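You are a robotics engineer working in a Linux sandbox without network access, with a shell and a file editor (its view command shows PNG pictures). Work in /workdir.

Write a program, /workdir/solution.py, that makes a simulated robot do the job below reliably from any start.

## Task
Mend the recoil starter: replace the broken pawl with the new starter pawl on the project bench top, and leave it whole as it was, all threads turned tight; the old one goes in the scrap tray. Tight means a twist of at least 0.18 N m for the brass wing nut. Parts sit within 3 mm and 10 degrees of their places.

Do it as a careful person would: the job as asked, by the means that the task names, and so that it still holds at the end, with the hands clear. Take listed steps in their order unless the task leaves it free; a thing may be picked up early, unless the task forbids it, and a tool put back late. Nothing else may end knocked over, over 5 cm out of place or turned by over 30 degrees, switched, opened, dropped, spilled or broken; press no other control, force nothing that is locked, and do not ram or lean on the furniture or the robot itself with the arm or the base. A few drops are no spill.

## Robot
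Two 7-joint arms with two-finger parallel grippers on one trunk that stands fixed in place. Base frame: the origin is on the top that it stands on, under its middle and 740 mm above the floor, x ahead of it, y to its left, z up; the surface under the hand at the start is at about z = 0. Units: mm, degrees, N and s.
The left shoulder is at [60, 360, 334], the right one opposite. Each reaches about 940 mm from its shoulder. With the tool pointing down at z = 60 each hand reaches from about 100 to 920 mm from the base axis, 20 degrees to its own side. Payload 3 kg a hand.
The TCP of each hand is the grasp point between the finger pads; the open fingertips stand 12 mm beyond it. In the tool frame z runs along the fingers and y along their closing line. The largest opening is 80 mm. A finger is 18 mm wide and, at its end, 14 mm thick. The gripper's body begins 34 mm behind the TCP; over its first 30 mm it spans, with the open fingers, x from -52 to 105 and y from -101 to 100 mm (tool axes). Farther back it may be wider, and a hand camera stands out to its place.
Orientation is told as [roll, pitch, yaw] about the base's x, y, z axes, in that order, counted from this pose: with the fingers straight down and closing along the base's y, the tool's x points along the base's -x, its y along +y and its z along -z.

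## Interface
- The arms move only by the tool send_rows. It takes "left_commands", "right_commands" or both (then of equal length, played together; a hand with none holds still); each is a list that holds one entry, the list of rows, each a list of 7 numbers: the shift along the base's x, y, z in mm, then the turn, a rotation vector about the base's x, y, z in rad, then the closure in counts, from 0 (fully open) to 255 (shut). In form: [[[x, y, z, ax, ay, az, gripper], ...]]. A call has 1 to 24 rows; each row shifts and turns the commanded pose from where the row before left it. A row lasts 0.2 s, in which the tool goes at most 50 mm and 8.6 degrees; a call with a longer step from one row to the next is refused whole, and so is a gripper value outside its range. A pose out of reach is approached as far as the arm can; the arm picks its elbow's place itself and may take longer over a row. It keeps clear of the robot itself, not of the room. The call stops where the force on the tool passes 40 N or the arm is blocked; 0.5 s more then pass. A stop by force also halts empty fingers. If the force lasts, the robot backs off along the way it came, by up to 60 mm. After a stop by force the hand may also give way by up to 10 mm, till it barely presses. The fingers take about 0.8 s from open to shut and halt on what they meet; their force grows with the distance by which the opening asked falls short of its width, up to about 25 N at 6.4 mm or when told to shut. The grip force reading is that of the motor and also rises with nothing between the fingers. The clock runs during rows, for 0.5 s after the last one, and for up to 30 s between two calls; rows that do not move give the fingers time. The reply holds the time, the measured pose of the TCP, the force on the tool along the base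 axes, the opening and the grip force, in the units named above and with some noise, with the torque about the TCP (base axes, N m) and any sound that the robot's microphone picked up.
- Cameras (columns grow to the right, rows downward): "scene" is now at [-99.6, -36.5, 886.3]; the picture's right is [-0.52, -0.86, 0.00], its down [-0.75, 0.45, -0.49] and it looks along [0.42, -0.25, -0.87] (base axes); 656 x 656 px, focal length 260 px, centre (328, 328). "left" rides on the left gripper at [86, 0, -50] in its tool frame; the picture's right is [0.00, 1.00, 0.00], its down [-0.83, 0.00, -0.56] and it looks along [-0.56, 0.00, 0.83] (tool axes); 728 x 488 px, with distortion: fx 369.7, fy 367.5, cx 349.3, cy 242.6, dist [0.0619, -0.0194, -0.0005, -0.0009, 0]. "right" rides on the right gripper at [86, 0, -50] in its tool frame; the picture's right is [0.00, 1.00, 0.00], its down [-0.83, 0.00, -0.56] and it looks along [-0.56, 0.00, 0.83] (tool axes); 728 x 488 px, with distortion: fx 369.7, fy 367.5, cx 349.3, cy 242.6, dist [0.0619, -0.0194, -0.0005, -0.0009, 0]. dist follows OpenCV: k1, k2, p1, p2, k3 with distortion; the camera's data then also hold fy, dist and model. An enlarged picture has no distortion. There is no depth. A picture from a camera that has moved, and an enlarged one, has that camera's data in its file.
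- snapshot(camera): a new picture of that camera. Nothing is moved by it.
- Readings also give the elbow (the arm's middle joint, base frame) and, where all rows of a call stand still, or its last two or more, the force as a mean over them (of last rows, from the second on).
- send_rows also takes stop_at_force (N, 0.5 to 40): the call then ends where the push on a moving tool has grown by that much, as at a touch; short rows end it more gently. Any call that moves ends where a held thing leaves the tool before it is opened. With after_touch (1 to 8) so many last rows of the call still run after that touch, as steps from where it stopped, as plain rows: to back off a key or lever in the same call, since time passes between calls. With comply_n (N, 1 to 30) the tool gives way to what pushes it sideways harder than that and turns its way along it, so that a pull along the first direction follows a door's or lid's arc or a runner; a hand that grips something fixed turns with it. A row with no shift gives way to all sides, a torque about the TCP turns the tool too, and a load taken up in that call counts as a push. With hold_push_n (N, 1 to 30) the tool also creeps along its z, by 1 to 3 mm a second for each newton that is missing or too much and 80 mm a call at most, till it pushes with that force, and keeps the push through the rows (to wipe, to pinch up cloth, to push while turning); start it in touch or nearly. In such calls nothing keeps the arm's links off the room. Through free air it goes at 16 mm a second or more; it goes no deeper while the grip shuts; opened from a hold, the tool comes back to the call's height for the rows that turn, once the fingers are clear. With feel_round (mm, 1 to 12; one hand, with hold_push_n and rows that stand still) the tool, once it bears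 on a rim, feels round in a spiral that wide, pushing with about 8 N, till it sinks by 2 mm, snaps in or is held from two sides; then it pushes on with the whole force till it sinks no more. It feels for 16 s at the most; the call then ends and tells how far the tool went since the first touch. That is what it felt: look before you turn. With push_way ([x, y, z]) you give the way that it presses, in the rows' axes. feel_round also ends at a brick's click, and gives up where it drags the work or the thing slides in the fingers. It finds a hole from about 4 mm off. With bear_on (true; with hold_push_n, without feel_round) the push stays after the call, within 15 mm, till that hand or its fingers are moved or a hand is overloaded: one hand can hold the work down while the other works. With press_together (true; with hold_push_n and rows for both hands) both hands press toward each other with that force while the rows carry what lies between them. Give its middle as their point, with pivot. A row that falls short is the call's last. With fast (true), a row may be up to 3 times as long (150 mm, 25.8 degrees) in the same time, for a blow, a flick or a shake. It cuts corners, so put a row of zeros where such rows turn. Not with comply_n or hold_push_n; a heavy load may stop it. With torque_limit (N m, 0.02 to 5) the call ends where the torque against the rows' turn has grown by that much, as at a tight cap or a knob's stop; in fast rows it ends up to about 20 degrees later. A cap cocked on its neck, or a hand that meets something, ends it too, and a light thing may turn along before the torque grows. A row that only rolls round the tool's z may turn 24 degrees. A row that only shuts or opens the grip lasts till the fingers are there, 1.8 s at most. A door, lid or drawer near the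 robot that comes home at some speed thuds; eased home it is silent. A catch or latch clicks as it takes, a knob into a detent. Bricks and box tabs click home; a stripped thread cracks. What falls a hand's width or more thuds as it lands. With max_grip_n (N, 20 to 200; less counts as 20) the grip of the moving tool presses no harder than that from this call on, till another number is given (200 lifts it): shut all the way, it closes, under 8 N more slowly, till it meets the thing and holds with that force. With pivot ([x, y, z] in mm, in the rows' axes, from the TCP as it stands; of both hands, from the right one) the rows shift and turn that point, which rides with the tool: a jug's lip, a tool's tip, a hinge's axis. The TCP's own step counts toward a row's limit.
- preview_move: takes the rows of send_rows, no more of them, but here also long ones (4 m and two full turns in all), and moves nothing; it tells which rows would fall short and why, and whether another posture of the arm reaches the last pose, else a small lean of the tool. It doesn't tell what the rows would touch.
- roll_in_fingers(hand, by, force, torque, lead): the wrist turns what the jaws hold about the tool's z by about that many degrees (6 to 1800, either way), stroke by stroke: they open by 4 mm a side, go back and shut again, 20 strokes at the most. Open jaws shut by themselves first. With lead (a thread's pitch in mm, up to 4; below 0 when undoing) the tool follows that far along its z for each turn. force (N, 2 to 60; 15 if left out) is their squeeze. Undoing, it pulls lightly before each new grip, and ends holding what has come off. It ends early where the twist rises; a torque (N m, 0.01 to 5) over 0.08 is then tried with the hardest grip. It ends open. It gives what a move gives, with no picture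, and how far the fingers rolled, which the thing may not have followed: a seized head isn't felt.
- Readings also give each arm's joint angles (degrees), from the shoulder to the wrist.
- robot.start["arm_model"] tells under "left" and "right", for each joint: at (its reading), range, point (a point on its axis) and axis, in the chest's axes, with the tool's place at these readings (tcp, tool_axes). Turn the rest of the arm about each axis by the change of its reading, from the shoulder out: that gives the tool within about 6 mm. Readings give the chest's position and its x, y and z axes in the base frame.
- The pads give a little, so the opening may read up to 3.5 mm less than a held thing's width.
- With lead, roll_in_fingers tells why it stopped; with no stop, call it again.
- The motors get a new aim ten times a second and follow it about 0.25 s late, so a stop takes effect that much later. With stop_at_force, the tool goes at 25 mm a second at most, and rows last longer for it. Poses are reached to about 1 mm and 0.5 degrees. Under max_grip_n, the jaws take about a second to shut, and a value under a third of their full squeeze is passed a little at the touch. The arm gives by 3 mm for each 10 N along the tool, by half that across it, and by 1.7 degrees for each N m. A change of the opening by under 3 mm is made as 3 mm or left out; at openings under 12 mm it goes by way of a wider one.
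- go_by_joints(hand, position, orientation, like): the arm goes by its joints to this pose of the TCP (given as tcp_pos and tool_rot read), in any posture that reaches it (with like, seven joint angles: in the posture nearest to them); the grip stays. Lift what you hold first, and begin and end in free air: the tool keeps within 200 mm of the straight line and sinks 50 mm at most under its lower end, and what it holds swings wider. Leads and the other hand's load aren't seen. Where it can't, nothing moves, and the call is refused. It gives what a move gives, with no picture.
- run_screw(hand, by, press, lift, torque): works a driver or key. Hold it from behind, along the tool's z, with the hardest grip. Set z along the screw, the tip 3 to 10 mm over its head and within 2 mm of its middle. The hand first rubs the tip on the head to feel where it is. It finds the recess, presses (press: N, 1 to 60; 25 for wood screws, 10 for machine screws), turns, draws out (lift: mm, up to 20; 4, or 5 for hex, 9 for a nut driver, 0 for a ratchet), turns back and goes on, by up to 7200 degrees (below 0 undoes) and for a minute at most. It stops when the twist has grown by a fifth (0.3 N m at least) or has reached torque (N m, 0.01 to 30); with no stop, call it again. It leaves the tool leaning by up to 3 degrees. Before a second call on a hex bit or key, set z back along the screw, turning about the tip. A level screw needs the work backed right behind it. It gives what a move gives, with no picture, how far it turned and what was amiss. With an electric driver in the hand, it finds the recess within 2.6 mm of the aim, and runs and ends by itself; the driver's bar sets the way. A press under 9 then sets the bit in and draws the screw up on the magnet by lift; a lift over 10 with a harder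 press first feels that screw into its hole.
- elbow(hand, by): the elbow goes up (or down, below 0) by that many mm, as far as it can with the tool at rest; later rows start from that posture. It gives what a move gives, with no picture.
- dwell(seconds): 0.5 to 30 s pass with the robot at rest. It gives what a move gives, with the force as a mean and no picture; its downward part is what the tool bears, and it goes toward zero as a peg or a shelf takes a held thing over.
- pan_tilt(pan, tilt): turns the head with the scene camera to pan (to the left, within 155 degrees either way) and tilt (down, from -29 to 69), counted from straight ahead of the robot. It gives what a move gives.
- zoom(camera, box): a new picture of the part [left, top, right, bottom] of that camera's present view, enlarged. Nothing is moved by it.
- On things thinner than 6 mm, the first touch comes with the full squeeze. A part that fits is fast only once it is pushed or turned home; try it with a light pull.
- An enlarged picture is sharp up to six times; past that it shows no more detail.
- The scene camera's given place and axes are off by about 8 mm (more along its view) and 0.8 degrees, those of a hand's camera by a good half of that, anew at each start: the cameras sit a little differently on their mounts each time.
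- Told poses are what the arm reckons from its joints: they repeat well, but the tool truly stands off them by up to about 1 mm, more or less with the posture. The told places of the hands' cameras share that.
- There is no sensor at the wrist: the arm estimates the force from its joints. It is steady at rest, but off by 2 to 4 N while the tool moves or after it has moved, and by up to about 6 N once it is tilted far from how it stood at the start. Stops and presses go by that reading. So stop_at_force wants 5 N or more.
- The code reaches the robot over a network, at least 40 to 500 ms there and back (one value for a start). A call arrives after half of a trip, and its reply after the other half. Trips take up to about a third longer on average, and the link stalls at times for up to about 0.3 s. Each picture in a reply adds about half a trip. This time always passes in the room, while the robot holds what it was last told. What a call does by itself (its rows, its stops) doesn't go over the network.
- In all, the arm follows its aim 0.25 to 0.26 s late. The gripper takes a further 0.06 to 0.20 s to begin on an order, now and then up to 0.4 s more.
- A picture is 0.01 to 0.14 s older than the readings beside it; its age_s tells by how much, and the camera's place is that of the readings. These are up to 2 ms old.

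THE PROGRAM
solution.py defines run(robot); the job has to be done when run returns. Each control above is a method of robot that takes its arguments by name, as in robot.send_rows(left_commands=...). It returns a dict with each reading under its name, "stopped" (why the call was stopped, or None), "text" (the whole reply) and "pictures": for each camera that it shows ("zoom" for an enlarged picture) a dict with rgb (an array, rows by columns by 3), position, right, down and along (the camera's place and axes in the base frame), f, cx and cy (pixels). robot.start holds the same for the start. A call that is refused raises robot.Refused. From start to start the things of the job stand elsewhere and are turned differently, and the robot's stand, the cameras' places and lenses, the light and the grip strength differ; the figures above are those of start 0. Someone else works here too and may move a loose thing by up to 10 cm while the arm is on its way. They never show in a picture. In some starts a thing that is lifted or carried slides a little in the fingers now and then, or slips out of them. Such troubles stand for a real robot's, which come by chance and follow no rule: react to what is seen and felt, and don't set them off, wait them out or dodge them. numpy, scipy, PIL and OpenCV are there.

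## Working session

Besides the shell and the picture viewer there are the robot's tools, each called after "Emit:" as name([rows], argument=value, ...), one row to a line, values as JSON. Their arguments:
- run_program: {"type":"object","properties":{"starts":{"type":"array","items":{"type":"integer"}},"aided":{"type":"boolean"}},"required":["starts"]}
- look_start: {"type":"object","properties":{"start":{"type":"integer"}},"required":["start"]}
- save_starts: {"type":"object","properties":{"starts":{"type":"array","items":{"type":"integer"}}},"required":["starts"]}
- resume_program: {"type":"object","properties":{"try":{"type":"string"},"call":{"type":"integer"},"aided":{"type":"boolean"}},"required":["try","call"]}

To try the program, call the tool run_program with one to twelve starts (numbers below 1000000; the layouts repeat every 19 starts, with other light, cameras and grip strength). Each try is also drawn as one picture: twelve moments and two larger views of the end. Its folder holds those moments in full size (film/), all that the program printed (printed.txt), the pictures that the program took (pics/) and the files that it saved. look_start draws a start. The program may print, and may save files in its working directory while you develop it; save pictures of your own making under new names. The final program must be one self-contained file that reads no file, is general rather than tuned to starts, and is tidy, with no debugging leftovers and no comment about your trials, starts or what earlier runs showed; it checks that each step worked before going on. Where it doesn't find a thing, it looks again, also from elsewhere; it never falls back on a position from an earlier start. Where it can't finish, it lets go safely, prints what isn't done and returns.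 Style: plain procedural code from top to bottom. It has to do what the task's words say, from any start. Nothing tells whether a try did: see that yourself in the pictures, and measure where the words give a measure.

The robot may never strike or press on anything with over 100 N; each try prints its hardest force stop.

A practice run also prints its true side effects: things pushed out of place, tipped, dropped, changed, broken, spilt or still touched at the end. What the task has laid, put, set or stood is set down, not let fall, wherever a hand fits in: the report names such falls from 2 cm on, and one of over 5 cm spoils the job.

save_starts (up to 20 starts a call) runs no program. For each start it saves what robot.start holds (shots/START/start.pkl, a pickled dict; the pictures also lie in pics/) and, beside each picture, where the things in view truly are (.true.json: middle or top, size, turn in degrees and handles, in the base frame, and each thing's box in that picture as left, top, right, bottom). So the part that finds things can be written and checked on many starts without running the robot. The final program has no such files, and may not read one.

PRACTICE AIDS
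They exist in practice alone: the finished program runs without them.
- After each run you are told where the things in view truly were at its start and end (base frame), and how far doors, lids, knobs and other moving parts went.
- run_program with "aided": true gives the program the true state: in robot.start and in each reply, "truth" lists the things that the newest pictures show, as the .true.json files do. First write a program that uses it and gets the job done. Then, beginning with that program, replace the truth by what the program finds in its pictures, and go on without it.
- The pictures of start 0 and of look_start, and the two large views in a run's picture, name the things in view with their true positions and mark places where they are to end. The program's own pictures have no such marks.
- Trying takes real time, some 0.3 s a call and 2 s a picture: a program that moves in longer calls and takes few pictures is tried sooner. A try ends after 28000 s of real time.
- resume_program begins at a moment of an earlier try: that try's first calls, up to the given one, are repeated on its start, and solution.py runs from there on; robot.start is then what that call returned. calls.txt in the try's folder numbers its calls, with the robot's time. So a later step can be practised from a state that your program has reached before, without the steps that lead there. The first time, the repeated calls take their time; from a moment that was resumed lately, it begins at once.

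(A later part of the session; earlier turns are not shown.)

```bash
cd /workdir && ls && wc -l src/*.py dev/*.py && cat dev/mk.sh && cat runs/018_start0/log.txt | cut -c1-220 | head -300
```

```text
__pycache__
dev
pics
runs
shots
solution.py
src
start0
    5 src/00_head.py
  124 src/10_geom.py
   41 src/20_parts.py
  120 src/30_vision.py
   67 src/32_search.py
   45 src/35_camera.py
  126 src/40_motion.py
  123 src/50_find.py
  137 src/60_handle.py
  109 src/70_nut.py
   81 src/80_job.py
   76 dev/base.py
   29 dev/c1.py
   39 dev/c2.py
   47 dev/cal4.py
   82 dev/dbg.py
   34 dev/e1.py
   28 dev/e2.py
   22 dev/e3.py
   40 dev/e4.py
   37 dev/e5.py
   35 dev/e6.py
   69 dev/e7.py
   14 dev/e8.py
   19 dev/m1.py
   13 dev/m2.py
   21 dev/m3.py
   17 dev/mont.py
   11 dev/r1.py
   17 dev/r2.py
   20 dev/r3.py
   12 dev/r4.py
    1 dev/st.py
   13 dev/t1.py
   17 dev/top.py
   65 dev/vlib.py
 1756 total
#!/bin/bash
cd /workdir; : > solution.py
for f in src/*.py "$@"; do cat $f >> solution.py; printf '\n\n' >> solution.py; done
python -m py_compile solution.py
===== begin after call 0
send#1 r 6 t 1.9 [430.0, -620.2, 350.1] [0.1, 0.1, 0.0] F [0.5, 0.2, 0.0] Tz -0.09 w 80.0 q3 -10.0 !! left_tcp_pos: [557.1, -54.6, 302.2] / left_tool_rot: [0.0, 0.0, 0.0] / left_contact_force: [0.0, 0.2, 0.0] / left_torq
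      TRUTH recoil starter [277.0, -308.0, 44.0] -21.0 0
      TRUTH guide plate [257.0, -300.0, 68.0] -21.0 0
      TRUTH starter pawl [169.0, -102.0, 18.0] -44.0 0
      TRUTH leaflet [663.0, -190.0, 133.0] -57.0 0
      TRUTH scrap tray [485.0, -452.0, 15.0] -55.0 0
send#2 l 9 t 4.6 [349.8, -119.9, 302.1] [0.0, 0.0, 0.0] F [-0.3, -2.3, 2.4] Tz -0.07 w 80.0 q3 12.0 !! left_tcp_pos: [349.8, -119.9, 302.1] / left_tool_rot: [0.0, 0.0, 0.0] / left_contact_force: [-0.3, -2.3, 2.4] / left_
      TRUTH parts board [165.0, -106.0, 6.0] -44.0 0
> survey_starter 
  send#3 l 11 t 7.7 [320.3, -130.2, 249.3] [0.3, -0.1, -70.2] F [1.5, -0.2, 2.9] Tz -0.19 w 80.0 q3 17.1 !! left_tcp_pos: [320.3, -130.2, 249.3] / left_tool_rot: [0.3, -0.1, -70.2] / left_contact_force: [1.5, -0.2, 2.9] 
  look v1 left (320.3 -130.2 249.3|-70.2 t0.3)
  < locate v1 RIM (357.6 -233.7 -4.0|0.0 t0.0) 240 0 [8 8 4] = [0.93 (255.1 -298.1 -0.7|0.0 t0.0)] 
  < locate v1 RIM (357.6 -233.7 0.0|0.0 t0.0) 240 0 [8 8 4] = [0.93 (255.1 -298.1 -0.6|0.0 t0.0)] 
  < locate v1 RIM (357.6 -233.7 4.0|0.0 t0.0) 240 0 [8 8 4] = [0.93 (255.4 -296.1 0.6|0.0 t0.0)] 
  < locate v1 HOUSING (255.1 -298.1 -0.7|0.0 t0.0) 6 180 [8 8 4 5] = [0.86 (255.1 -297.6 -0.3|-20.7 t0.0)] 
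> calibrate_on_starter 
  send#5 l 10 t 13.2 [255.0, -297.1, 189.9] [-0.2, 0.0, -59.9] F [1.2, -0.8, -0.1] Tz -0.07 w 80.0 q3 43.4 !! left_tcp_pos: [255.0, -297.1, 189.9] / left_tool_rot: [-0.2, 0.0, -59.9] / left_contact_force: [1.2, -0.8, -0.
        TRUTH starter pawl [228.0, -289.0, 55.0] 159.0 0
        TRUTH brass wing nut [257.0, -300.0, 83.0] -21.0 0
        TRUTH broken pawl [285.0, -315.0, 55.0] -21.0 0
  > set_elbow left
  look v2 left (255.0 -297.1 189.9|-59.9 t0.2)
  send#8 l 13 t 17.5 [245.5, -252.1, 135.6] [-0.4, 0.2, 15.1] F [1.6, -1.3, 4.5] Tz -0.02 w 80.0 q3 28.5 !! left_tcp_pos: [245.5, -252.1, 135.6] / left_tool_rot: [-0.4, 0.2, 15.1] / left_contact_force: [1.6, -1.3, 4.5] /
  look v3 left (245.5 -252.1 135.6|15.1 t0.4)
  send#10 l 12 t 21.2 [290.4, -317.9, 134.4] [0.4, 0.1, -39.8] F [-0.4, -2.2, 3.4] Tz 0.01 w 80.0 q3 35.5 !! left_tcp_pos: [290.4, -317.9, 134.4] / left_tool_rot: [0.4, 0.1, -39.8] / left_contact_force: [-0.4, -2.2, 3.4]
  look v4 left (290.4 -317.9 134.4|-39.8 t0.4)
  send#12 l 12 t 24.9 [239.9, -267.6, 135.0] [0.0, -0.3, -100.2] F [0.4, -0.1, 1.3] Tz -0.01 w 80.0 q3 48.2 !! left_tcp_pos: [239.9, -267.6, 135.0] / left_tool_rot: [0.0, -0.3, -100.2] / left_contact_force: [0.4, -0.1, 1
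  look v5 left (239.9 -267.6 135.0|-100.2 t0.3)
  send#14 l 13 t 28.9 [255.0, -298.1, 129.8] [0.0, 0.0, -165.0] F [1.7, 0.4, 3.7] Tz -0.05 w 80.0 q3 55.0 !! left_tcp_pos: [255.0, -298.1, 129.8] / left_tool_rot: [0.0, 0.0, -165.0] / left_contact_force: [1.7, 0.4, 3.7] 
  look v6 left (255.0 -298.1 129.8|-165.0 t0.0)
  < calibrate left [v2 v3 v4 v5 v6] shape (255.1 -297.6 0.0|-20.7 t0.0) [10 8 6 4 3] = (257.2 -300.2 0.0|-20.7 t0.0) (-85.6 1.7 46.8|90.3 t145.2)
  < calibrate left [v2 v3 v4 v5 v6] shape (257.2 -300.2 0.0|-20.7 t0.0) [2.50 1.50 1 0.60 0.60] = (257.1 -300.1 0.0|-20.4 t0.0) (-85.4 1.5 46.4|90.4 t145.2)
> seek left new pawl
  send#16 l 19 t 34.6 [215.9, -84.5, 190.7] [0.1, -0.1, -49.8] F [-0.9, -2.1, 1.0] Tz -0.16 w 44.1 q3 71.3 !! left_tcp_pos: [215.9, -84.5, 190.7] / left_tool_rot: [0.1, -0.1, -49.8] / left_contact_force: [-0.9, -2.1, 1.0
  look v7 left (215.9 -84.5 190.7|-49.8 t0.1)
  look v8 left (215.9 -84.5 190.7|-49.8 t0.1)
  < locate v8 PAWL (170.4 -106.5 0.0|-48.5 t0.0) 6 180.00 = [0.74 (171.0 -105.7 0.0|-45.7 t0.0)] 
  < locate v8 PAWL (170.0 -102.0 12.0|-48.5 t0.0) 6 180.00 = [0.94 (170.3 -101.4 12.1|-44.0 t0.0)] 
===== open_starter after call 18
> unscrew_nut 
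  send#19 l 1 t 39.6 [216.0, -84.6, 190.7] [0.1, -0.1, -49.8] F [-1.1, -2.2, 1.3] Tz -0.15 w 48.1 q3 71.3 !! left_tcp_pos: [216.0, -84.6, 190.7] / left_tool_rot: [0.1, -0.1, -49.8] / left_contact_force: [-1.1, -2.2, 1.3]
  send#20 l 11 t 42.6 [257.1, -299.4, 135.0] [-0.1, 0.3, -49.8] F [1.1, -0.3, 0.4] Tz -0.09 w 48.1 q3 44.5 !! left_tcp_pos: [257.1, -299.4, 135.0] / left_tool_rot: [-0.1, 0.3, -49.8] / left_contact_force: [1.1, -0.3, 0.4
  > see_starter 
    look v9 left (257.1 -299.4 135.0|-49.8 t0.3)
    < locate v9 RIM (257.1 -300.1 0.0|-20.4 t0.0) 14 0 = [0.96 (257.2 -300.0 -0.1|-20.4 t0.0)] 
    < locate v9 HOUSING (257.2 -300.0 -0.1|-20.4 t0.0) 2 8 = [0.95 (257.2 -300.0 -0.1|-20.5 t0.0)] 
      refine [v9] shape (257.2 -300.0 -0.1|-20.5 t0.0) -> 0.79 (257.2 -300.0 -0.1|-20.4 t0.0)
  < see_starter  = v9 (257.2 -300.0 -0.1|-20.4 t0.0)
  > set_elbow left
  > see_nut 
    > see_starter 
      look v10 left (257.1 -299.4 135.0|-49.8 t0.3)
      < locate v10 RIM (257.2 -300.0 -0.1|-20.4 t0.0) 14 0 = [0.96 (257.3 -299.9 -0.2|-20.4 t0.0)] 
      < locate v10 HOUSING (257.3 -299.9 -0.2|-20.4 t0.0) 2 8 = [0.95 (257.3 -299.9 -0.2|-20.4 t0.0)] 
        refine [v10] shape (257.3 -299.9 -0.2|-20.4 t0.0) -> 0.79 (257.3 -299.9 -0.2|-20.4 t0.0)
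    < see_starter  = v10 (257.3 -299.9 -0.2|-20.4 t0.0)
      refine [v10] NUT (257.3 -299.9 73.8|-20.4 t0.0) -> 0.69 (257.1 -300.0 73.6|-20.3 t0.0)
      refine [v10] NUT (257.3 -299.9 73.8|-20.4 t0.0) -> 0.69 (257.1 -300.0 73.6|-20.3 t0.0)
  < see_nut  = 73.77 (0.0 0.0 73.8|0.2 t0.0)
  > grip_nut 1
    send#24 l 5 t 46.0 [257.2, -300.4, 114.0] [0.0, -0.1, -20.4] F [1.6, -1.5, 1.8] Tz -0.09 w 48.1 q3 40.2 !! left_tcp_pos: [257.2, -300.4, 114.0] / left_tool_rot: [0.0, -0.1, -20.4] / left_contact_force: [1.6, -1.5, 1.
    send#25 l 10 t 48.8 [257.0, -299.6, 89.0] [0.0, -0.1, -20.5] F [1.3, -1.0, 2.4] Tz -0.08 w 48.1 q3 38.6 !! left_tcp_pos: [257.0, -299.6, 89.0] / left_tool_rot: [0.0, -0.1, -20.5] / left_contact_force: [1.3, -1.0, 2.4
    send#26 l 1 t 50.3 [256.8, -299.9, 89.2] [-0.1, -0.1, -20.5] F [0.2, -1.7, 2.1] Tz -0.1 w 17.1 q3 38.6 !! left_tcp_pos: [256.8, -299.9, 89.2] / left_tool_rot: [-0.1, -0.1, -20.5] / left_contact_force: [0.2, -1.7, 2.1
  < grip_nut  = 35.50 
  send#27 l 2 t 51.5 [256.8, -300.0, 89.3] [-0.1, 0.0, 3.0] F [-0.3, -4.7, 4.6] Tz -0.07 w 17.1 q3 34.4 !! left_tcp_pos: [256.8, -300.0, 89.3] / left_tool_rot: [-0.1, 0.0, 3.0] / left_contact_force: [-0.3, -4.7, 4.6] / l
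        TRUTH brass wing nut [257.0, -300.0, 83.0] 3.0 0
  > release_nut 
    send#28 l 3 t 53.3 [257.4, -299.1, 89.3] [-0.1, 0.0, 3.0] F [0.8, -0.5, 3.0] Tz -0.08 w 48.1 q3 34.4 !! left_tcp_pos: [257.4, -299.1, 89.3] / left_tool_rot: [-0.1, 0.0, 3.0] / left_contact_force: [0.8, -0.5, 3.0] / l
    > see_nut 
      > see_starter 
        look v11 left (257.4 -299.1 89.3|3.0 t0.1)
        < locate v11 RIM (257.3 -299.9 -0.2|-20.4 t0.0) 14 0 = [0.89 (257.3 -299.9 -0.3|-20.4 t0.0)] 
        < locate v11 HOUSING (257.3 -299.9 -0.3|-20.4 t0.0) 2 8 = [0.88 (257.3 -299.9 -0.2|-20.4 t0.0)] 
          refine [v11] shape (257.3 -299.9 -0.2|-20.4 t0.0) -> 0.73 (257.3 -299.9 -0.3|-20.3 t0.0)
      < see_starter  = v11 (257.3 -299.9 -0.3|-20.3 t0.0)
        refine [v11] NUT (257.3 -299.9 73.7|3.3 t0.0) -> 0.77 (257.3 -299.9 73.6|3.0 t0.0)
        refine [v11] NUT (257.3 -299.9 73.7|3.3 t0.0) -> 0.77 (257.3 -299.9 73.6|3.0 t0.0)
    < see_nut  = 73.83 (0.0 0.0 73.8|23.4 t0.0)
  < release_nut  = 73.83 
  > grip_nut 1
    send#30 l 24 t 59.7 [257.5, -299.4, 88.5] [-0.1, 0.1, -176.7] F [1.8, -1.2, 4.3] Tz -0.07 w 48.1 q3 58.2 !! left_tcp_pos: [257.5, -299.4, 88.5] / left_tool_rot: [-0.1, 0.1, -176.7] / left_contact_force: [1.8, -1.2, 4
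    send#31 l 1 t 61.1 [257.5, -299.5, 88.9] [-0.1, 0.1, -176.7] F [0.7, -1.2, 4.1] Tz -0.03 w 17.1 q3 58.2 !! left_tcp_pos: [257.5, -299.5, 88.9] / left_tool_rot: [-0.1, 0.1, -176.7] / left_contact_force: [0.7, -1.2, 4.
  < grip_nut  = 191.70 
  send#32 l 10 t 64.0 [256.7, -299.6, 89.5] [-0.1, -0.1, 5.5] F [0.2, -0.9, 1.3] Tz -0.12 w 17.1 q3 34.6 !! left_tcp_pos: [256.7, -299.6, 89.5] / left_tool_rot: [-0.1, -0.1, 5.5] / left_contact_force: [0.2, -0.9, 1.3] / 
        TRUTH brass wing nut [257.0, -300.0, 83.0] -175.0 0
  > release_nut 
    send#33 l 3 t 65.8 [257.1, -299.7, 90.2] [-0.1, -0.1, 5.6] F [1.1, -1.1, 2.1] Tz -0.07 w 48.1 q3 34.6 !! left_tcp_pos: [257.1, -299.7, 90.2] / left_tool_rot: [-0.1, -0.1, 5.6] / left_contact_force: [1.1, -1.1, 2.1] /
    > see_nut 
      > see_starter 
        look v12 left (257.1 -299.7 90.2|5.6 t0.1)
        < locate v12 RIM (257.3 -299.9 -0.3|-20.3 t0.0) 14 0 = [0.88 (257.0 -299.5 -0.2|-20.4 t0.0)] 
        < locate v12 HOUSING (257.0 -299.5 -0.2|-20.4 t0.0) 2 8 = [0.86 (257.0 -299.5 -0.1|-20.5 t0.0)] 
          refine [v12] shape (257.0 -299.5 -0.1|-20.5 t0.0) -> 0.70 (257.0 -299.5 -0.2|-20.5 t0.0)
      < see_starter  = v12 (257.0 -299.5 -0.2|-20.5 t0.0)
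        refine [v12] NUT (257.0 -299.5 74.3|-174.9 t0.0) -> 0.71 (257.0 -299.4 74.2|-175.0 t0.0)
        refine [v12] NUT (257.0 -299.5 74.3|-174.9 t0.0) -> 0.71 (257.0 -299.4 74.2|-175.0 t0.0)
    < see_nut  = 74.35 (0.0 0.0 74.4|-154.5 t0.0)
  < release_nut  = 74.35 
  > grip_nut 1
    send#35 l 24 t 72.1 [257.3, -298.7, 90.0] [0.1, -0.1, -175.1] F [1.1, -0.9, 2.9] Tz -0.05 w 48.1 q3 58.7 !! left_tcp_pos: [257.3, -298.7, 90.0] / left_tool_rot: [0.1, -0.1, -175.1] / left_contact_force: [1.1, -0.9, 2
    send#36 l 1 t 73.6 [256.8, -299.4, 90.0] [0.1, -0.1, -175.1] F [1.6, -2.9, 2.0] Tz -0.15 w 17.1 q3 58.7 !! left_tcp_pos: [256.8, -299.4, 90.0] / left_tool_rot: [0.1, -0.1, -175.1] / left_contact_force: [1.6, -2.9, 2.
  < grip_nut  = 190.10 
  send#37 l 10 t 77.1 [257.2, -299.5, 90.6] [-0.1, -0.1, 14.9] F [0.8, -0.2, 1.7] Tz 0.05 w 17.1 q3 33.8 !! left_tcp_pos: [257.2, -299.5, 90.6] / left_tool_rot: [-0.1, -0.1, 14.9] / left_contact_force: [0.8, -0.2, 1.7] /
        TRUTH brass wing nut [257.0, -300.0, 84.0] 15.0 0
  > release_nut 
    send#38 l 3 t 79.7 [257.2, -299.7, 90.7] [-0.1, -0.1, 14.9] F [1.3, -0.3, 1.0] Tz -0.1 w 48.1 q3 33.8 !! left_tcp_pos: [257.2, -299.7, 90.7] / left_tool_rot: [-0.1, -0.1, 14.9] / left_contact_force: [1.3, -0.3, 1.0] 
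    > see_nut 
      > see_starter 
        look v13 left (257.2 -299.7 90.7|14.9 t0.1)
        < locate v13 RIM (257.0 -299.5 -0.2|-20.5 t0.0) 14 0 = [0.90 (256.9 -299.6 -0.3|-20.5 t0.0)] 
        < locate v13 HOUSING (256.9 -299.6 -0.3|-20.5 t0.0) 2 8 = [0.88 (257.0 -299.5 -0.3|-20.5 t0.0)] 
          refine [v13] shape (257.0 -299.5 -0.3|-20.5 t0.0) -> 0.71 (257.0 -299.6 -0.3|-20.5 t0.0)
      < see_starter  = v13 (257.0 -299.6 -0.3|-20.5 t0.0)
        refine [v13] NUT (257.0 -299.6 74.6|15.0 t0.0) -> 0.76 (256.9 -299.5 74.8|14.7 t0.0)
        refine [v13] NUT (257.0 -299.6 74.6|15.0 t0.0) -> 0.76 (256.9 -299.5 74.8|14.7 t0.0)
    < see_nut  = 75.13 (0.0 0.0 75.1|35.2 t0.0)
  < release_nut  = 75.13 
  > grip_nut 1
    send#40 l 24 t 86.1 [257.2, -299.6, 91.5] [0.2, 0.3, -165.0] F [0.9, -1.6, 2.3] Tz 0.01 w 48.1 q3 56.9 !! left_tcp_pos: [257.2, -299.6, 91.5] / left_tool_rot: [0.2, 0.3, -165.0] / left_contact_force: [0.9, -1.6, 2.3]
    send#41 l 1 t 88.0 [257.2, -299.6, 91.5] [0.2, 0.3, -164.9] F [0.9, -1.6, 2.5] Tz 0.0 w 17.1 q3 56.9 !! left_tcp_pos: [257.2, -299.6, 91.5] / left_tool_rot: [0.2, 0.3, -164.9] / left_contact_force: [0.9, -1.6, 2.5] /
  < grip_nut  = 179.90 
  send#42 l 9 t 90.7 [256.7, -299.8, 92.1] [-0.1, 0.1, 14.9] F [1.1, -2.3, 1.9] Tz -0.07 w 17.1 q3 33.2 !! left_tcp_pos: [256.7, -299.8, 92.1] / left_tool_rot: [-0.1, 0.1, 14.9] / left_contact_force: [1.1, -2.3, 1.9] / l
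        TRUTH brass wing nut [257.0, -300.0, 85.0] -166.0 0
  > release_nut 
    send#43 l 3 t 92.5 [256.7, -299.8, 92.0] [-0.1, 0.1, 14.8] F [1.5, -1.5, 2.2] Tz -0.09 w 48.1 q3 33.3 !! left_tcp_pos: [256.7, -299.8, 92.0] / left_tool_rot: [-0.1, 0.1, 14.8] / left_contact_force: [1.5, -1.5, 2.2] /
    > see_nut 
      > see_starter 
        look v14 left (256.7 -299.8 92.0|14.8 t0.1)
        < locate v14 RIM (257.0 -299.6 -0.3|-20.5 t0.0) 14 0 = [0.90 (257.1 -299.8 -0.0|-20.5 t0.0)] 
        < locate v14 HOUSING (257.1 -299.8 -0.0|-20.5 t0.0) 2 8 = [0.88 (257.1 -299.8 0.0|-20.5 t0.0)] 
          refine [v14] shape (257.1 -299.8 0.0|-20.5 t0.0) -> 0.71 (257.1 -299.8 -0.0|-20.5 t0.0)
      < see_starter  = v14 (257.1 -299.8 -0.0|-20.5 t0.0)
        refine [v14] NUT (257.1 -299.8 75.7|-165.5 t0.0) -> 0.76 (257.1 -299.8 75.7|-166.3 t0.0)
        refine [v14] NUT (257.1 -299.8 75.7|-165.5 t0.0) -> 0.76 (257.1 -299.8 75.7|-166.3 t0.0)
    < see_nut  = 75.71 (0.0 0.0 75.7|-145.8 t0.0)
  < release_nut  = 75.71 
  > grip_nut 1
    send#45 l 24 t 98.8 [257.3, -299.8, 92.4] [0.4, 0.2, -166.2] F [0.9, 0.6, 2.8] Tz -0.12 w 48.1 q3 57.6 !! left_tcp_pos: [257.3, -299.8, 92.4] / left_tool_rot: [0.4, 0.2, -166.2] / left_contact_force: [0.9, 0.6, 2.8] 
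    send#46 l 1 t 100.2 [257.2, -299.5, 92.6] [0.3, 0.2, -166.1] F [-0.4, 2.0, 4.2] Tz -0.16 w 17.1 q3 57.6 !! left_tcp_pos: [257.2, -299.5, 92.6] / left_tool_rot: [0.3, 0.2, -166.1] / left_contact_force: [-0.4, 2.0, 4.2
  < grip_nut  = 181.10 
  send#47 l 10 t 103.0 [256.7, -299.7, 93.3] [0.0, 0.0, 15.1] F [0.7, -0.2, 3.4] Tz -0.12 w 17.1 q3 34.4 !! left_tcp_pos: [256.7, -299.7, 93.3] / left_tool_rot: [0.0, 0.0, 15.1] / left_contact_force: [0.7, -0.2, 3.4] / l
        TRUTH brass wing nut [257.0, -300.0, 85.0] 15.0 0
  > release_nut 
    send#48 l 3 t 104.9 [256.7, -299.7, 93.3] [0.0, 0.0, 15.0] F [1.6, 0.3, 4.1] Tz -0.12 w 48.1 q3 34.4 !! left_tcp_pos: [256.7, -299.7, 93.3] / left_tool_rot: [0.0, 0.0, 15.0] / left_contact_force: [1.6, 0.3, 4.1] / le
    > see_nut 
      > see_starter 
        look v15 left (256.7 -299.7 93.3|15.0 t0.0)
        < locate v15 RIM (257.1 -299.8 -0.0|-20.5 t0.0) 14 0 = [0.90 (256.9 -299.7 -0.0|-20.5 t0.0)] 
        < locate v15 HOUSING (256.9 -299.7 -0.0|-20.5 t0.0) 2 8 = [0.89 (256.9 -299.7 -0.0|-20.6 t0.0)] 
          refine [v15] shape (256.9 -299.7 -0.0|-20.6 t0.0) -> 0.71 (256.9 -299.7 -0.1|-20.5 t0.0)
      < see_starter  = v15 (256.9 -299.7 -0.1|-20.5 t0.0)
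        refine [v15] NUT (256.9 -299.7 76.4|14.9 t0.0) -> 0.75 (256.9 -299.6 76.3|15.4 t0.0)
        refine [v15] NUT (256.9 -299.7 76.4|14.9 t0.0) -> 0.75 (256.9 -299.6 76.3|15.4 t0.0)
    < see_nut  = 76.37 (0.0 0.0 76.4|36.0 t0.0)
  < release_nut  = 76.37 
  > grip_nut 1
    send#50 l 24 t 111.3 [257.2, -299.6, 91.0] [0.4, 0.0, -164.7] F [-0.8, -1.7, 3.8] Tz -0.05 w 48.1 q3 57.6 !! left_tcp_pos: [257.2, -299.6, 91.0] / left_tool_rot: [0.4, 0.0, -164.7] / left_contact_force: [-0.8, -1.7, 
    send#51 l 1 t 112.8 [257.2, -299.6, 91.0] [0.4, 0.0, -164.6] F [-0.6, -2.0, 4.0] Tz -0.06 w 17.1 q3 57.6 !! left_tcp_pos: [257.2, -299.6, 91.0] / left_tool_rot: [0.4, 0.0, -164.6] / left_contact_force: [-0.6, -2.0, 4
  < grip_nut  = 179.60 
  send#52 l 9 t 115.4 [257.0, -299.6, 91.5] [0.1, 0.1, 15.3] F [-0.4, -0.9, 1.1] Tz -0.07 w 17.1 q3 34.1 !! left_tcp_pos: [257.0, -299.6, 91.5] / left_tool_rot: [0.1, 0.1, 15.3] / left_contact_force: [-0.4, -0.9, 1.1] / 
        TRUTH brass wing nut [257.0, -300.0, 86.0] -165.0 0
  > release_nut 
    send#53 l 3 t 117.2 [256.9, -299.6, 91.5] [0.1, 0.1, 15.2] F [-0.6, -1.1, 1.2] Tz -0.09 w 48.1 q3 34.1 !! left_tcp_pos: [256.9, -299.6, 91.5] / left_tool_rot: [0.1, 0.1, 15.2] / left_contact_force: [-0.6, -1.1, 1.2] 
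    > see_nut 
      > see_starter 
        look v16 left (256.9 -299.6 91.5|15.2 t0.1)
        < locate v16 RIM (256.9 -299.7 -0.1|-20.5 t0.0) 14 0 = [0.87 (257.0 -299.6 -0.2|-20.5 t0.0)] 
        < locate v16 HOUSING (257.0 -299.6 -0.2|-20.5 t0.0) 2 8 = [0.86 (257.0 -299.6 -0.1|-20.5 t0.0)] 
          refine [v16] shape (257.0 -299.6 -0.1|-20.5 t0.0) -> 0.69 (257.0 -299.6 -0.2|-20.5 t0.0)
      < see_starter  = v16 (257.0 -299.6 -0.2|-20.5 t0.0)
        refine [v16] NUT (257.0 -299.6 76.7|-164.6 t0.0) -> 0.74 (257.0 -299.7 76.8|-163.9 t0.0)
        refine [v16] NUT (257.0 -299.6 76.7|-164.6 t0.0) -> 0.74 (257.0 -299.7 76.8|-163.9 t0.0)
    < see_nut  = 76.95 (0.0 0.0 76.9|-143.4 t0.0)
  < release_nut  = 76.95 
  > grip_nut 1
    send#55 l 24 t 123.5 [257.0, -299.3, 91.8] [0.1, 0.0, -164.1] F [0.6, 0.0, 0.8] Tz -0.08 w 48.1 q3 58.3 !! left_tcp_pos: [257.0, -299.3, 91.8] / left_tool_rot: [0.1, 0.0, -164.1] / left_contact_force: [0.6, 0.0, 0.8]
    send#56 l 1 t 125.0 [257.1, -299.5, 91.9] [0.1, 0.1, -164.1] F [1.1, -0.4, 0.9] Tz -0.08 w 17.1 q3 58.2 !! left_tcp_pos: [257.1, -299.5, 91.9] / left_tool_rot: [0.1, 0.1, -164.1] / left_contact_force: [1.1, -0.4, 0.9
  < grip_nut  = 179.10 
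  send#57 l 9 t 127.6 [257.0, -299.5, 92.6] [-0.1, -0.2, 14.9] F [-0.1, 1.3, 2.7] Tz -0.06 w 17.1 q3 34.0 !! left_tcp_pos: [257.0, -299.5, 92.6] / left_tool_rot: [-0.1, -0.2, 14.9] / left_contact_force: [-0.1, 1.3, 2.7] 
        TRUTH brass wing nut [257.0, -300.0, 87.0] 14.0 0
  > release_nut 
    send#58 l 3 t 129.4 [257.0, -299.5, 92.6] [-0.1, -0.2, 14.8] F [-0.1, 1.2, 2.5] Tz -0.09 w 48.1 q3 34.0 !! left_tcp_pos: [257.0, -299.5, 92.6] / left_tool_rot: [-0.1, -0.2, 14.8] / left_contact_force: [-0.1, 1.2, 2.5
    > see_nut 
      > see_starter 
        look v17 left (257.0 -299.5 92.6|14.8 t0.2)
        < locate v17 RIM (257.0 -299.6 -0.2|-20.5 t0.0) 14 0 = [0.86 (257.2 -299.5 -0.1|-20.5 t0.0)] 
        < locate v17 HOUSING (257.2 -299.5 -0.1|-20.5 t0.0) 2 8 = [0.85 (257.2 -299.5 -0.1|-20.6 t0.0)] 
          refine [v17] shape (257.2 -299.5 -0.1|-20.6 t0.0) -> 0.69 (257.2 -299.5 -0.1|-20.6 t0.0)
      < see_starter  = v17 (257.2 -299.5 -0.1|-20.6 t0.0)
        refine [v17] NUT (257.2 -299.5 77.5|15.0 t0.0) -> 0.76 (257.2 -299.5 77.4|13.2 t0.0)
        refine [v17] NUT (257.2 -299.5 77.5|15.0 t0.0) -> 0.76 (257.2 -299.5 77.4|13.2 t0.0)
    < see_nut  = 77.57 (0.0 0.0 77.6|33.7 t0.0)
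  < release_nut  = 77.57 
  > grip_nut 1
    send#60 l 24 t 135.8 [257.1, -299.3, 92.1] [0.4, 0.2, -167.0] F [1.1, -1.9, 2.1] Tz -0.04 w 48.1 q3 58.1 !! left_tcp_pos: [257.1, -299.3, 92.1] / left_tool_rot: [0.4, 0.2, -167.0] / left_contact_force: [1.1, -1.9, 2.
    send#61 l 1 t 137.2 [257.1, -299.4, 92.2] [0.4, 0.2, -166.9] F [0.8, -1.7, 2.3] Tz -0.05 w 17.1 q3 58.1 !! left_tcp_pos: [257.1, -299.4, 92.2] / left_tool_rot: [0.4, 0.2, -166.9] / left_contact_force: [0.8, -1.7, 2.3
  < grip_nut  = 181.90 
  send#62 l 10 t 140.8 [257.0, -299.4, 92.9] [0.0, 0.2, 15.0] F [2.1, -2.6, -2.2] Tz -0.02 w 17.1 q3 35.6 !! left_tcp_pos: [257.0, -299.4, 92.9] / left_tool_rot: [0.0, 0.2, 15.0] / left_contact_force: [2.1, -2.6, -2.2] /
        TRUTH brass wing nut [257.0, -300.0, 87.0] -164.0 0
  > release_nut 
    send#63 l 3 t 143.2 [257.1, -299.3, 93.8] [0.0, 0.2, 15.0] F [0.6, 0.4, 2.3] Tz -0.06 w 48.1 q3 35.6 !! left_tcp_pos: [257.1, -299.3, 93.8] / left_tool_rot: [0.0, 0.2, 15.0] / left_contact_force: [0.6, 0.4, 2.3] / le
    > see_nut 
      > see_starter 
        look v18 left (257.1 -299.3 93.8|15.0 t0.2)
        < locate v18 RIM (257.2 -299.5 -0.1|-20.6 t0.0) 14 0 = [0.87 (257.2 -299.4 -0.1|-20.6 t0.0)] 
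        < locate v18 HOUSING (257.2 -299.4 -0.1|-20.6 t0.0) 2 8 = [0.86 (257.2 -299.4 -0.1|-20.5 t0.0)] 
          refine [v18] shape (257.2 -299.4 -0.1|-20.5 t0.0) -> 0.71 (257.2 -299.4 -0.1|-20.5 t0.0)
      < see_starter  = v18 (257.2 -299.4 -0.1|-20.5 t0.0)
        refine [v18] NUT (257.2 -299.4 78.2|-164.9 t0.0) -> 0.76 (257.2 -299.3 78.1|-164.4 t0.0)
        refine [v18] NUT (257.2 -299.4 78.2|-164.9 t0.0) -> 0.76 (257.2 -299.3 78.1|-164.4 t0.0)
    < see_nut  = 78.21 (0.0 0.0 78.2|-143.8 t0.0)
  < release_nut  = 78.21 
  > grip_nut 1
    send#65 l 24 t 149.5 [257.0, -299.6, 94.2] [0.3, 0.2, -164.4] F [0.3, -2.7, 0.6] Tz -0.08 w 48.1 q3 58.1 !! left_tcp_pos: [257.0, -299.6, 94.2] / left_tool_rot: [0.3, 0.2, -164.4] / left_contact_force: [0.3, -2.7, 0.
    send#66 l 1 t 151.4 [257.0, -299.3, 94.1] [0.2, 0.2, -164.3] F [0.4, -0.8, 0.5] Tz -0.09 w 17.1 q3 58.1 !! left_tcp_pos: [257.0, -299.3, 94.1] / left_tool_rot: [0.2, 0.2, -164.3] / left_contact_force: [0.4, -0.8, 0.5
  < grip_nut  = 179.30 
  send#67 l 9 t 154.0 [257.2, -299.4, 94.8] [0.2, -0.1, 14.8] F [4.0, -0.5, 1.4] Tz -0.13 w 17.1 q3 35.9 !! left_tcp_pos: [257.2, -299.4, 94.8] / left_tool_rot: [0.2, -0.1, 14.8] / left_contact_force: [4.0, -0.5, 1.4] / 
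        TRUTH brass wing nut [257.0, -300.0, 88.0] 15.0 0
  > release_nut 
    send#68 l 3 t 155.8 [257.2, -299.4, 94.7] [0.2, -0.1, 14.9] F [3.6, -0.7, 0.9] Tz -0.15 w 48.1 q3 35.9 !! left_tcp_pos: [257.2, -299.4, 94.7] / left_tool_rot: [0.2, -0.1, 14.9] / left_contact_force: [3.6, -0.7, 0.9] 
    > see_nut 
      > see_starter 
        look v19 left (257.2 -299.4 94.7|14.9 t0.2)
        < locate v19 RIM (257.2 -299.4 -0.1|-20.5 t0.0) 14 0 = [0.88 (257.1 -299.4 -0.0|-20.5 t0.0)] 
        < locate v19 HOUSING (257.1 -299.4 -0.0|-20.5 t0.0) 2 8 = [0.87 (257.1 -299.4 0.0|-20.5 t0.0)] 
          refine [v19] shape (257.1 -299.4 0.0|-20.5 t0.0) -> 0.68 (257.1 -299.4 -0.0|-20.5 t0.0)
      < see_starter  = v19 (257.1 -299.4 -0.0|-20.5 t0.0)
        refine [v19] NUT (257.1 -299.4 78.9|14.8 t0.0) -> 0.75 (257.1 -299.4 78.8|15.2 t0.0)
        refine [v19] NUT (257.1 -299.4 78.9|14.8 t0.0) -> 0.75 (257.1 -299.4 78.8|15.2 t0.0)
    < see_nut  = 78.83 (0.0 0.0 78.8|35.7 t0.0)
  < release_nut  = 78.83 
  > grip_nut 1
    send#70 l 24 t 162.2 [258.0, -299.1, 94.4] [0.2, 0.1, -164.8] F [0.1, -0.5, 2.2] Tz -0.09 w 48.1 q3 58.4 !! left_tcp_pos: [258.0, -299.1, 94.4] / left_tool_rot: [0.2, 0.1, -164.8] / left_contact_force: [0.1, -0.5, 2.
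    send#71 l 1 t 163.7 [257.9, -299.2, 94.5] [0.2, 0.1, -164.8] F [-0.1, 0.2, 2.6] Tz -0.12 w 17.1 q3 58.4 !! left_tcp_pos: [257.9, -299.2, 94.5] / left_tool_rot: [0.2, 0.1, -164.8] / left_contact_force: [-0.1, 0.2, 2.6
  < grip_nut  = 179.80 
  send#72 l 9 t 166.3 [256.2, -299.7, 95.1] [-0.1, 0.0, 15.3] F [-1.2, 0.2, 2.0] Tz -0.11 w 17.1 q3 35.9 !! left_tcp_pos: [256.2, -299.7, 95.1] / left_tool_rot: [-0.1, 0.0, 15.3] / left_contact_force: [-1.2, 0.2, 2.0] / 
        TRUTH brass wing nut [257.0, -300.0, 88.0] -165.0 0
  > release_nut 
    send#73 l 3 t 168.2 [257.6, -299.3, 95.2] [0.0, 0.2, 15.3] F [0.6, -0.8, 2.4] Tz -0.11 w 48.1 q3 35.9 !! left_tcp_pos: [257.6, -299.3, 95.2] / left_tool_rot: [0.0, 0.2, 15.3] / left_contact_force: [0.6, -0.8, 2.4] / 
    > see_nut 
      > see_starter 
        look v20 left (257.6 -299.3 95.2|15.3 t0.2)
        < locate v20 RIM (257.1 -299.4 -0.0|-20.5 t0.0) 14 0 = [0.88 (257.0 -299.4 -0.0|-20.5 t0.0)] 
        < locate v20 HOUSING (257.0 -299.4 -0.0|-20.5 t0.0) 2 8 = [0.87 (257.0 -299.3 0.0|-20.6 t0.0)] 
          refine [v20] shape (257.0 -299.3 0.0|-20.6 t0.0) -> 0.67 (257.0 -299.4 0.0|-20.5 t0.0)
      < see_starter  = v20 (257.0 -299.4 0.0|-20.5 t0.0)
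        refine [v20] NUT (257.0 -299.4 79.4|-164.7 t0.0) -> 0.76 (257.0 -299.3 79.5|-165.0 t0.0)
        refine [v20] NUT (257.0 -299.4 79.4|-164.7 t0.0) -> 0.76 (257.0 -299.3 79.5|-165.0 t0.0)
    < see_nut  = 79.48 (0.0 0.0 79.5|-144.4 t0.0)
  < release_nut  = 79.48 
  > grip_nut 1
    send#75 l 24 t 174.5 [257.5, -299.2, 95.7] [-0.2, -0.1, -165.1] F [0.8, -1.0, 4.3] Tz -0.13 w 48.1 q3 59.5 !! left_tcp_pos: [257.5, -299.2, 95.7] / left_tool_rot: [-0.2, -0.1, -165.1] / left_contact_force: [0.8, -1.0
    send#76 l 1 t 176.1 [257.5, -299.4, 95.9] [-0.2, -0.1, -165.0] F [1.1, -1.3, 4.8] Tz -0.12 w 17.1 q3 59.5 !! left_tcp_pos: [257.5, -299.4, 95.9] / left_tool_rot: [-0.2, -0.1, -165.0] / left_contact_force: [1.1, -1.3,
  < grip_nut  = 180.00 
  send#77 l 10 t 179.0 [256.5, -299.8, 96.5] [-0.1, 0.1, 15.0] F [0.3, 0.9, 3.1] Tz 0.03 w 17.1 q3 36.2 !! left_tcp_pos: [256.5, -299.8, 96.5] / left_tool_rot: [-0.1, 0.1, 15.0] / left_contact_force: [0.3, 0.9, 3.1] / le
        TRUTH brass wing nut [257.0, -300.0, 89.0] 15.0 0
  > release_nut 
    send#78 l 3 t 180.8 [257.2, -299.5, 96.4] [-0.1, 0.1, 15.0] F [2.8, -0.5, 0.5] Tz -0.08 w 48.1 q3 36.2 !! left_tcp_pos: [257.2, -299.5, 96.4] / left_tool_rot: [-0.1, 0.1, 15.0] / left_contact_force: [2.8, -0.5, 0.5] 
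    > see_nut 
      > see_starter 
        look v21 left (257.2 -299.5 96.4|15.0 t0.1)
        < locate v21 RIM (257.0 -299.4 0.0|-20.5 t0.0) 14 0 = [0.89 (257.0 -299.5 -0.2|-20.5 t0.0)] 
        < locate v21 HOUSING (257.0 -299.5 -0.2|-20.5 t0.0) 2 8 = [0.88 (257.0 -299.5 -0.2|-20.6 t0.0)] 
          refine [v21] shape (257.0 -299.5 -0.2|-20.6 t0.0) -> 0.69 (257.1 -299.5 -0.2|-20.6 t0.0)
      < see_starter  = v21 (257.1 -299.5 -0.2|-20.6 t0.0)
        refine [v21] NUT (257.1 -299.5 79.9|15.0 t0.0) -> 0.76 (257.0 -299.4 79.9|14.9 t0.0)
        refine [v21] NUT (257.1 -299.5 79.9|15.0 t0.0) -> 0.76 (257.0 -299.4 79.9|14.9 t0.0)
    < see_nut  = 80.07 (0.0 0.0 80.1|35.4 t0.0)
  < release_nut  = 80.07 
  > grip_nut 1
    send#80 l 24 t 187.1 [257.2, -299.9, 96.1] [0.2, -0.2, -165.3] F [0.9, -1.4, 2.1] Tz -0.05 w 48.1 q3 59.4 !! left_tcp_pos: [257.2, -299.9, 96.1] / left_tool_rot: [0.2, -0.2, -165.3] / left_contact_force: [0.9, -1.4, 
    send#81 l 1 t 188.6 [257.2, -299.5, 96.2] [0.1, -0.2, -165.2] F [0.9, 0.8, 1.8] Tz -0.06 w 17.1 q3 59.4 !! left_tcp_pos: [257.2, -299.5, 96.2] / left_tool_rot: [0.1, -0.2, -165.2] / left_contact_force: [0.9, 0.8, 1.8
  < grip_nut  = 180.20 
  send#82 l 10 t 192.1 [256.7, -299.6, 96.8] [0.1, -0.3, 14.9] F [0.0, -1.9, 2.7] Tz -0.17 w 17.1 q3 36.3 !! left_tcp_pos: [256.7, -299.6, 96.8] / left_tool_rot: [0.1, -0.3, 14.9] / left_contact_force: [0.0, -1.9, 2.7] /
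        TRUTH brass wing nut [257.0, -300.0, 90.0] -165.0 0
  > release_nut 
    send#83 l 3 t 194.7 [257.1, -298.9, 97.1] [0.2, -0.3, 14.9] F [-0.5, -2.0, 3.5] Tz -0.04 w 48.1 q3 36.3 !! left_tcp_pos: [257.1, -298.9, 97.1] / left_tool_rot: [0.2, -0.3, 14.9] / left_contact_force: [-0.5, -2.0, 3.5
    > see_nut 
      > see_starter 
        look v22 left (257.1 -298.9 97.1|14.9 t0.4)
        < locate v22 RIM (257.1 -299.5 -0.2|-20.6 t0.0) 14 0 = [0.88 (256.9 -299.3 -0.4|-20.6 t0.0)] 
        < locate v22 HOUSING (256.9 -299.3 -0.4|-20.6 t0.0) 2 8 = [0.87 (256.9 -299.3 -0.4|-20.5 t0.0)] 
          refine [v22] shape (256.9 -299.3 -0.4|-20.5 t0.0) -> 0.68 (256.9 -299.3 -0.4|-20.5 t0.0)
      < see_starter  = v22 (256.9 -299.3 -0.4|-20.5 t0.0)
        refine [v22] NUT (256.9 -299.3 80.3|-165.0 t0.0) -> 0.76 (256.9 -299.4 80.4|-165.6 t0.0)
        refine [v22] NUT (256.9 -299.3 80.3|-165.0 t0.0) -> 0.76 (256.9 -299.4 80.4|-165.6 t0.0)
    < see_nut  = 80.73 (0.0 0.0 80.7|-145.1 t0.0)
  < release_nut  = 80.73 
  > grip_nut 1
    send#85 l 24 t 201.1 [257.5, -299.2, 95.3] [-0.2, 0.0, -165.6] F [0.3, -2.1, 2.4] Tz -0.15 w 48.1 q3 59.6 !! left_tcp_pos: [257.5, -299.2, 95.3] / left_tool_rot: [-0.2, 0.0, -165.6] / left_contact_force: [0.3, -2.1, 
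    send#86 l 1 t 202.5 [257.4, -299.3, 95.3] [-0.1, 0.0, -165.5] F [0.5, -2.1, 2.7] Tz -0.16 w 17.1 q3 59.6 !! left_tcp_pos: [257.4, -299.3, 95.3] / left_tool_rot: [-0.1, 0.0, -165.5] / left_contact_force: [0.5, -2.1, 2
  < grip_nut  = 180.50 
  send#87 l 10 t 205.3 [256.7, -299.4, 95.9] [-0.3, 0.0, 14.8] F [0.3, -1.5, 2.4] Tz -0.16 w 17.1 q3 36.5 !! left_tcp_pos: [256.7, -299.4, 95.9] / left_tool_rot: [-0.3, 0.0, 14.8] / left_contact_force: [0.3, -1.5, 2.4] /
        TRUTH brass wing nut [257.0, -299.0, 90.0] 15.0 0
  > lift_off wing nut
    send#88 l 18 t 209.7 [257.1, -299.1, 113.2] [-0.3, 0.0, 14.8] F [0.8, -1.3, 0.9] Tz -0.14 w 17.1 q3 38.7 !! left_tcp_pos: [257.1, -299.1, 113.2] / left_tool_rot: [-0.3, 0.0, 14.8] / left_contact_force: [0.8, -1.3, 0.
          TRUTH brass wing nut [257.0, -299.0, 107.0] 15.0 0
  < lift_off  = True 
  < free_spot  = [ 290 -100] 
```

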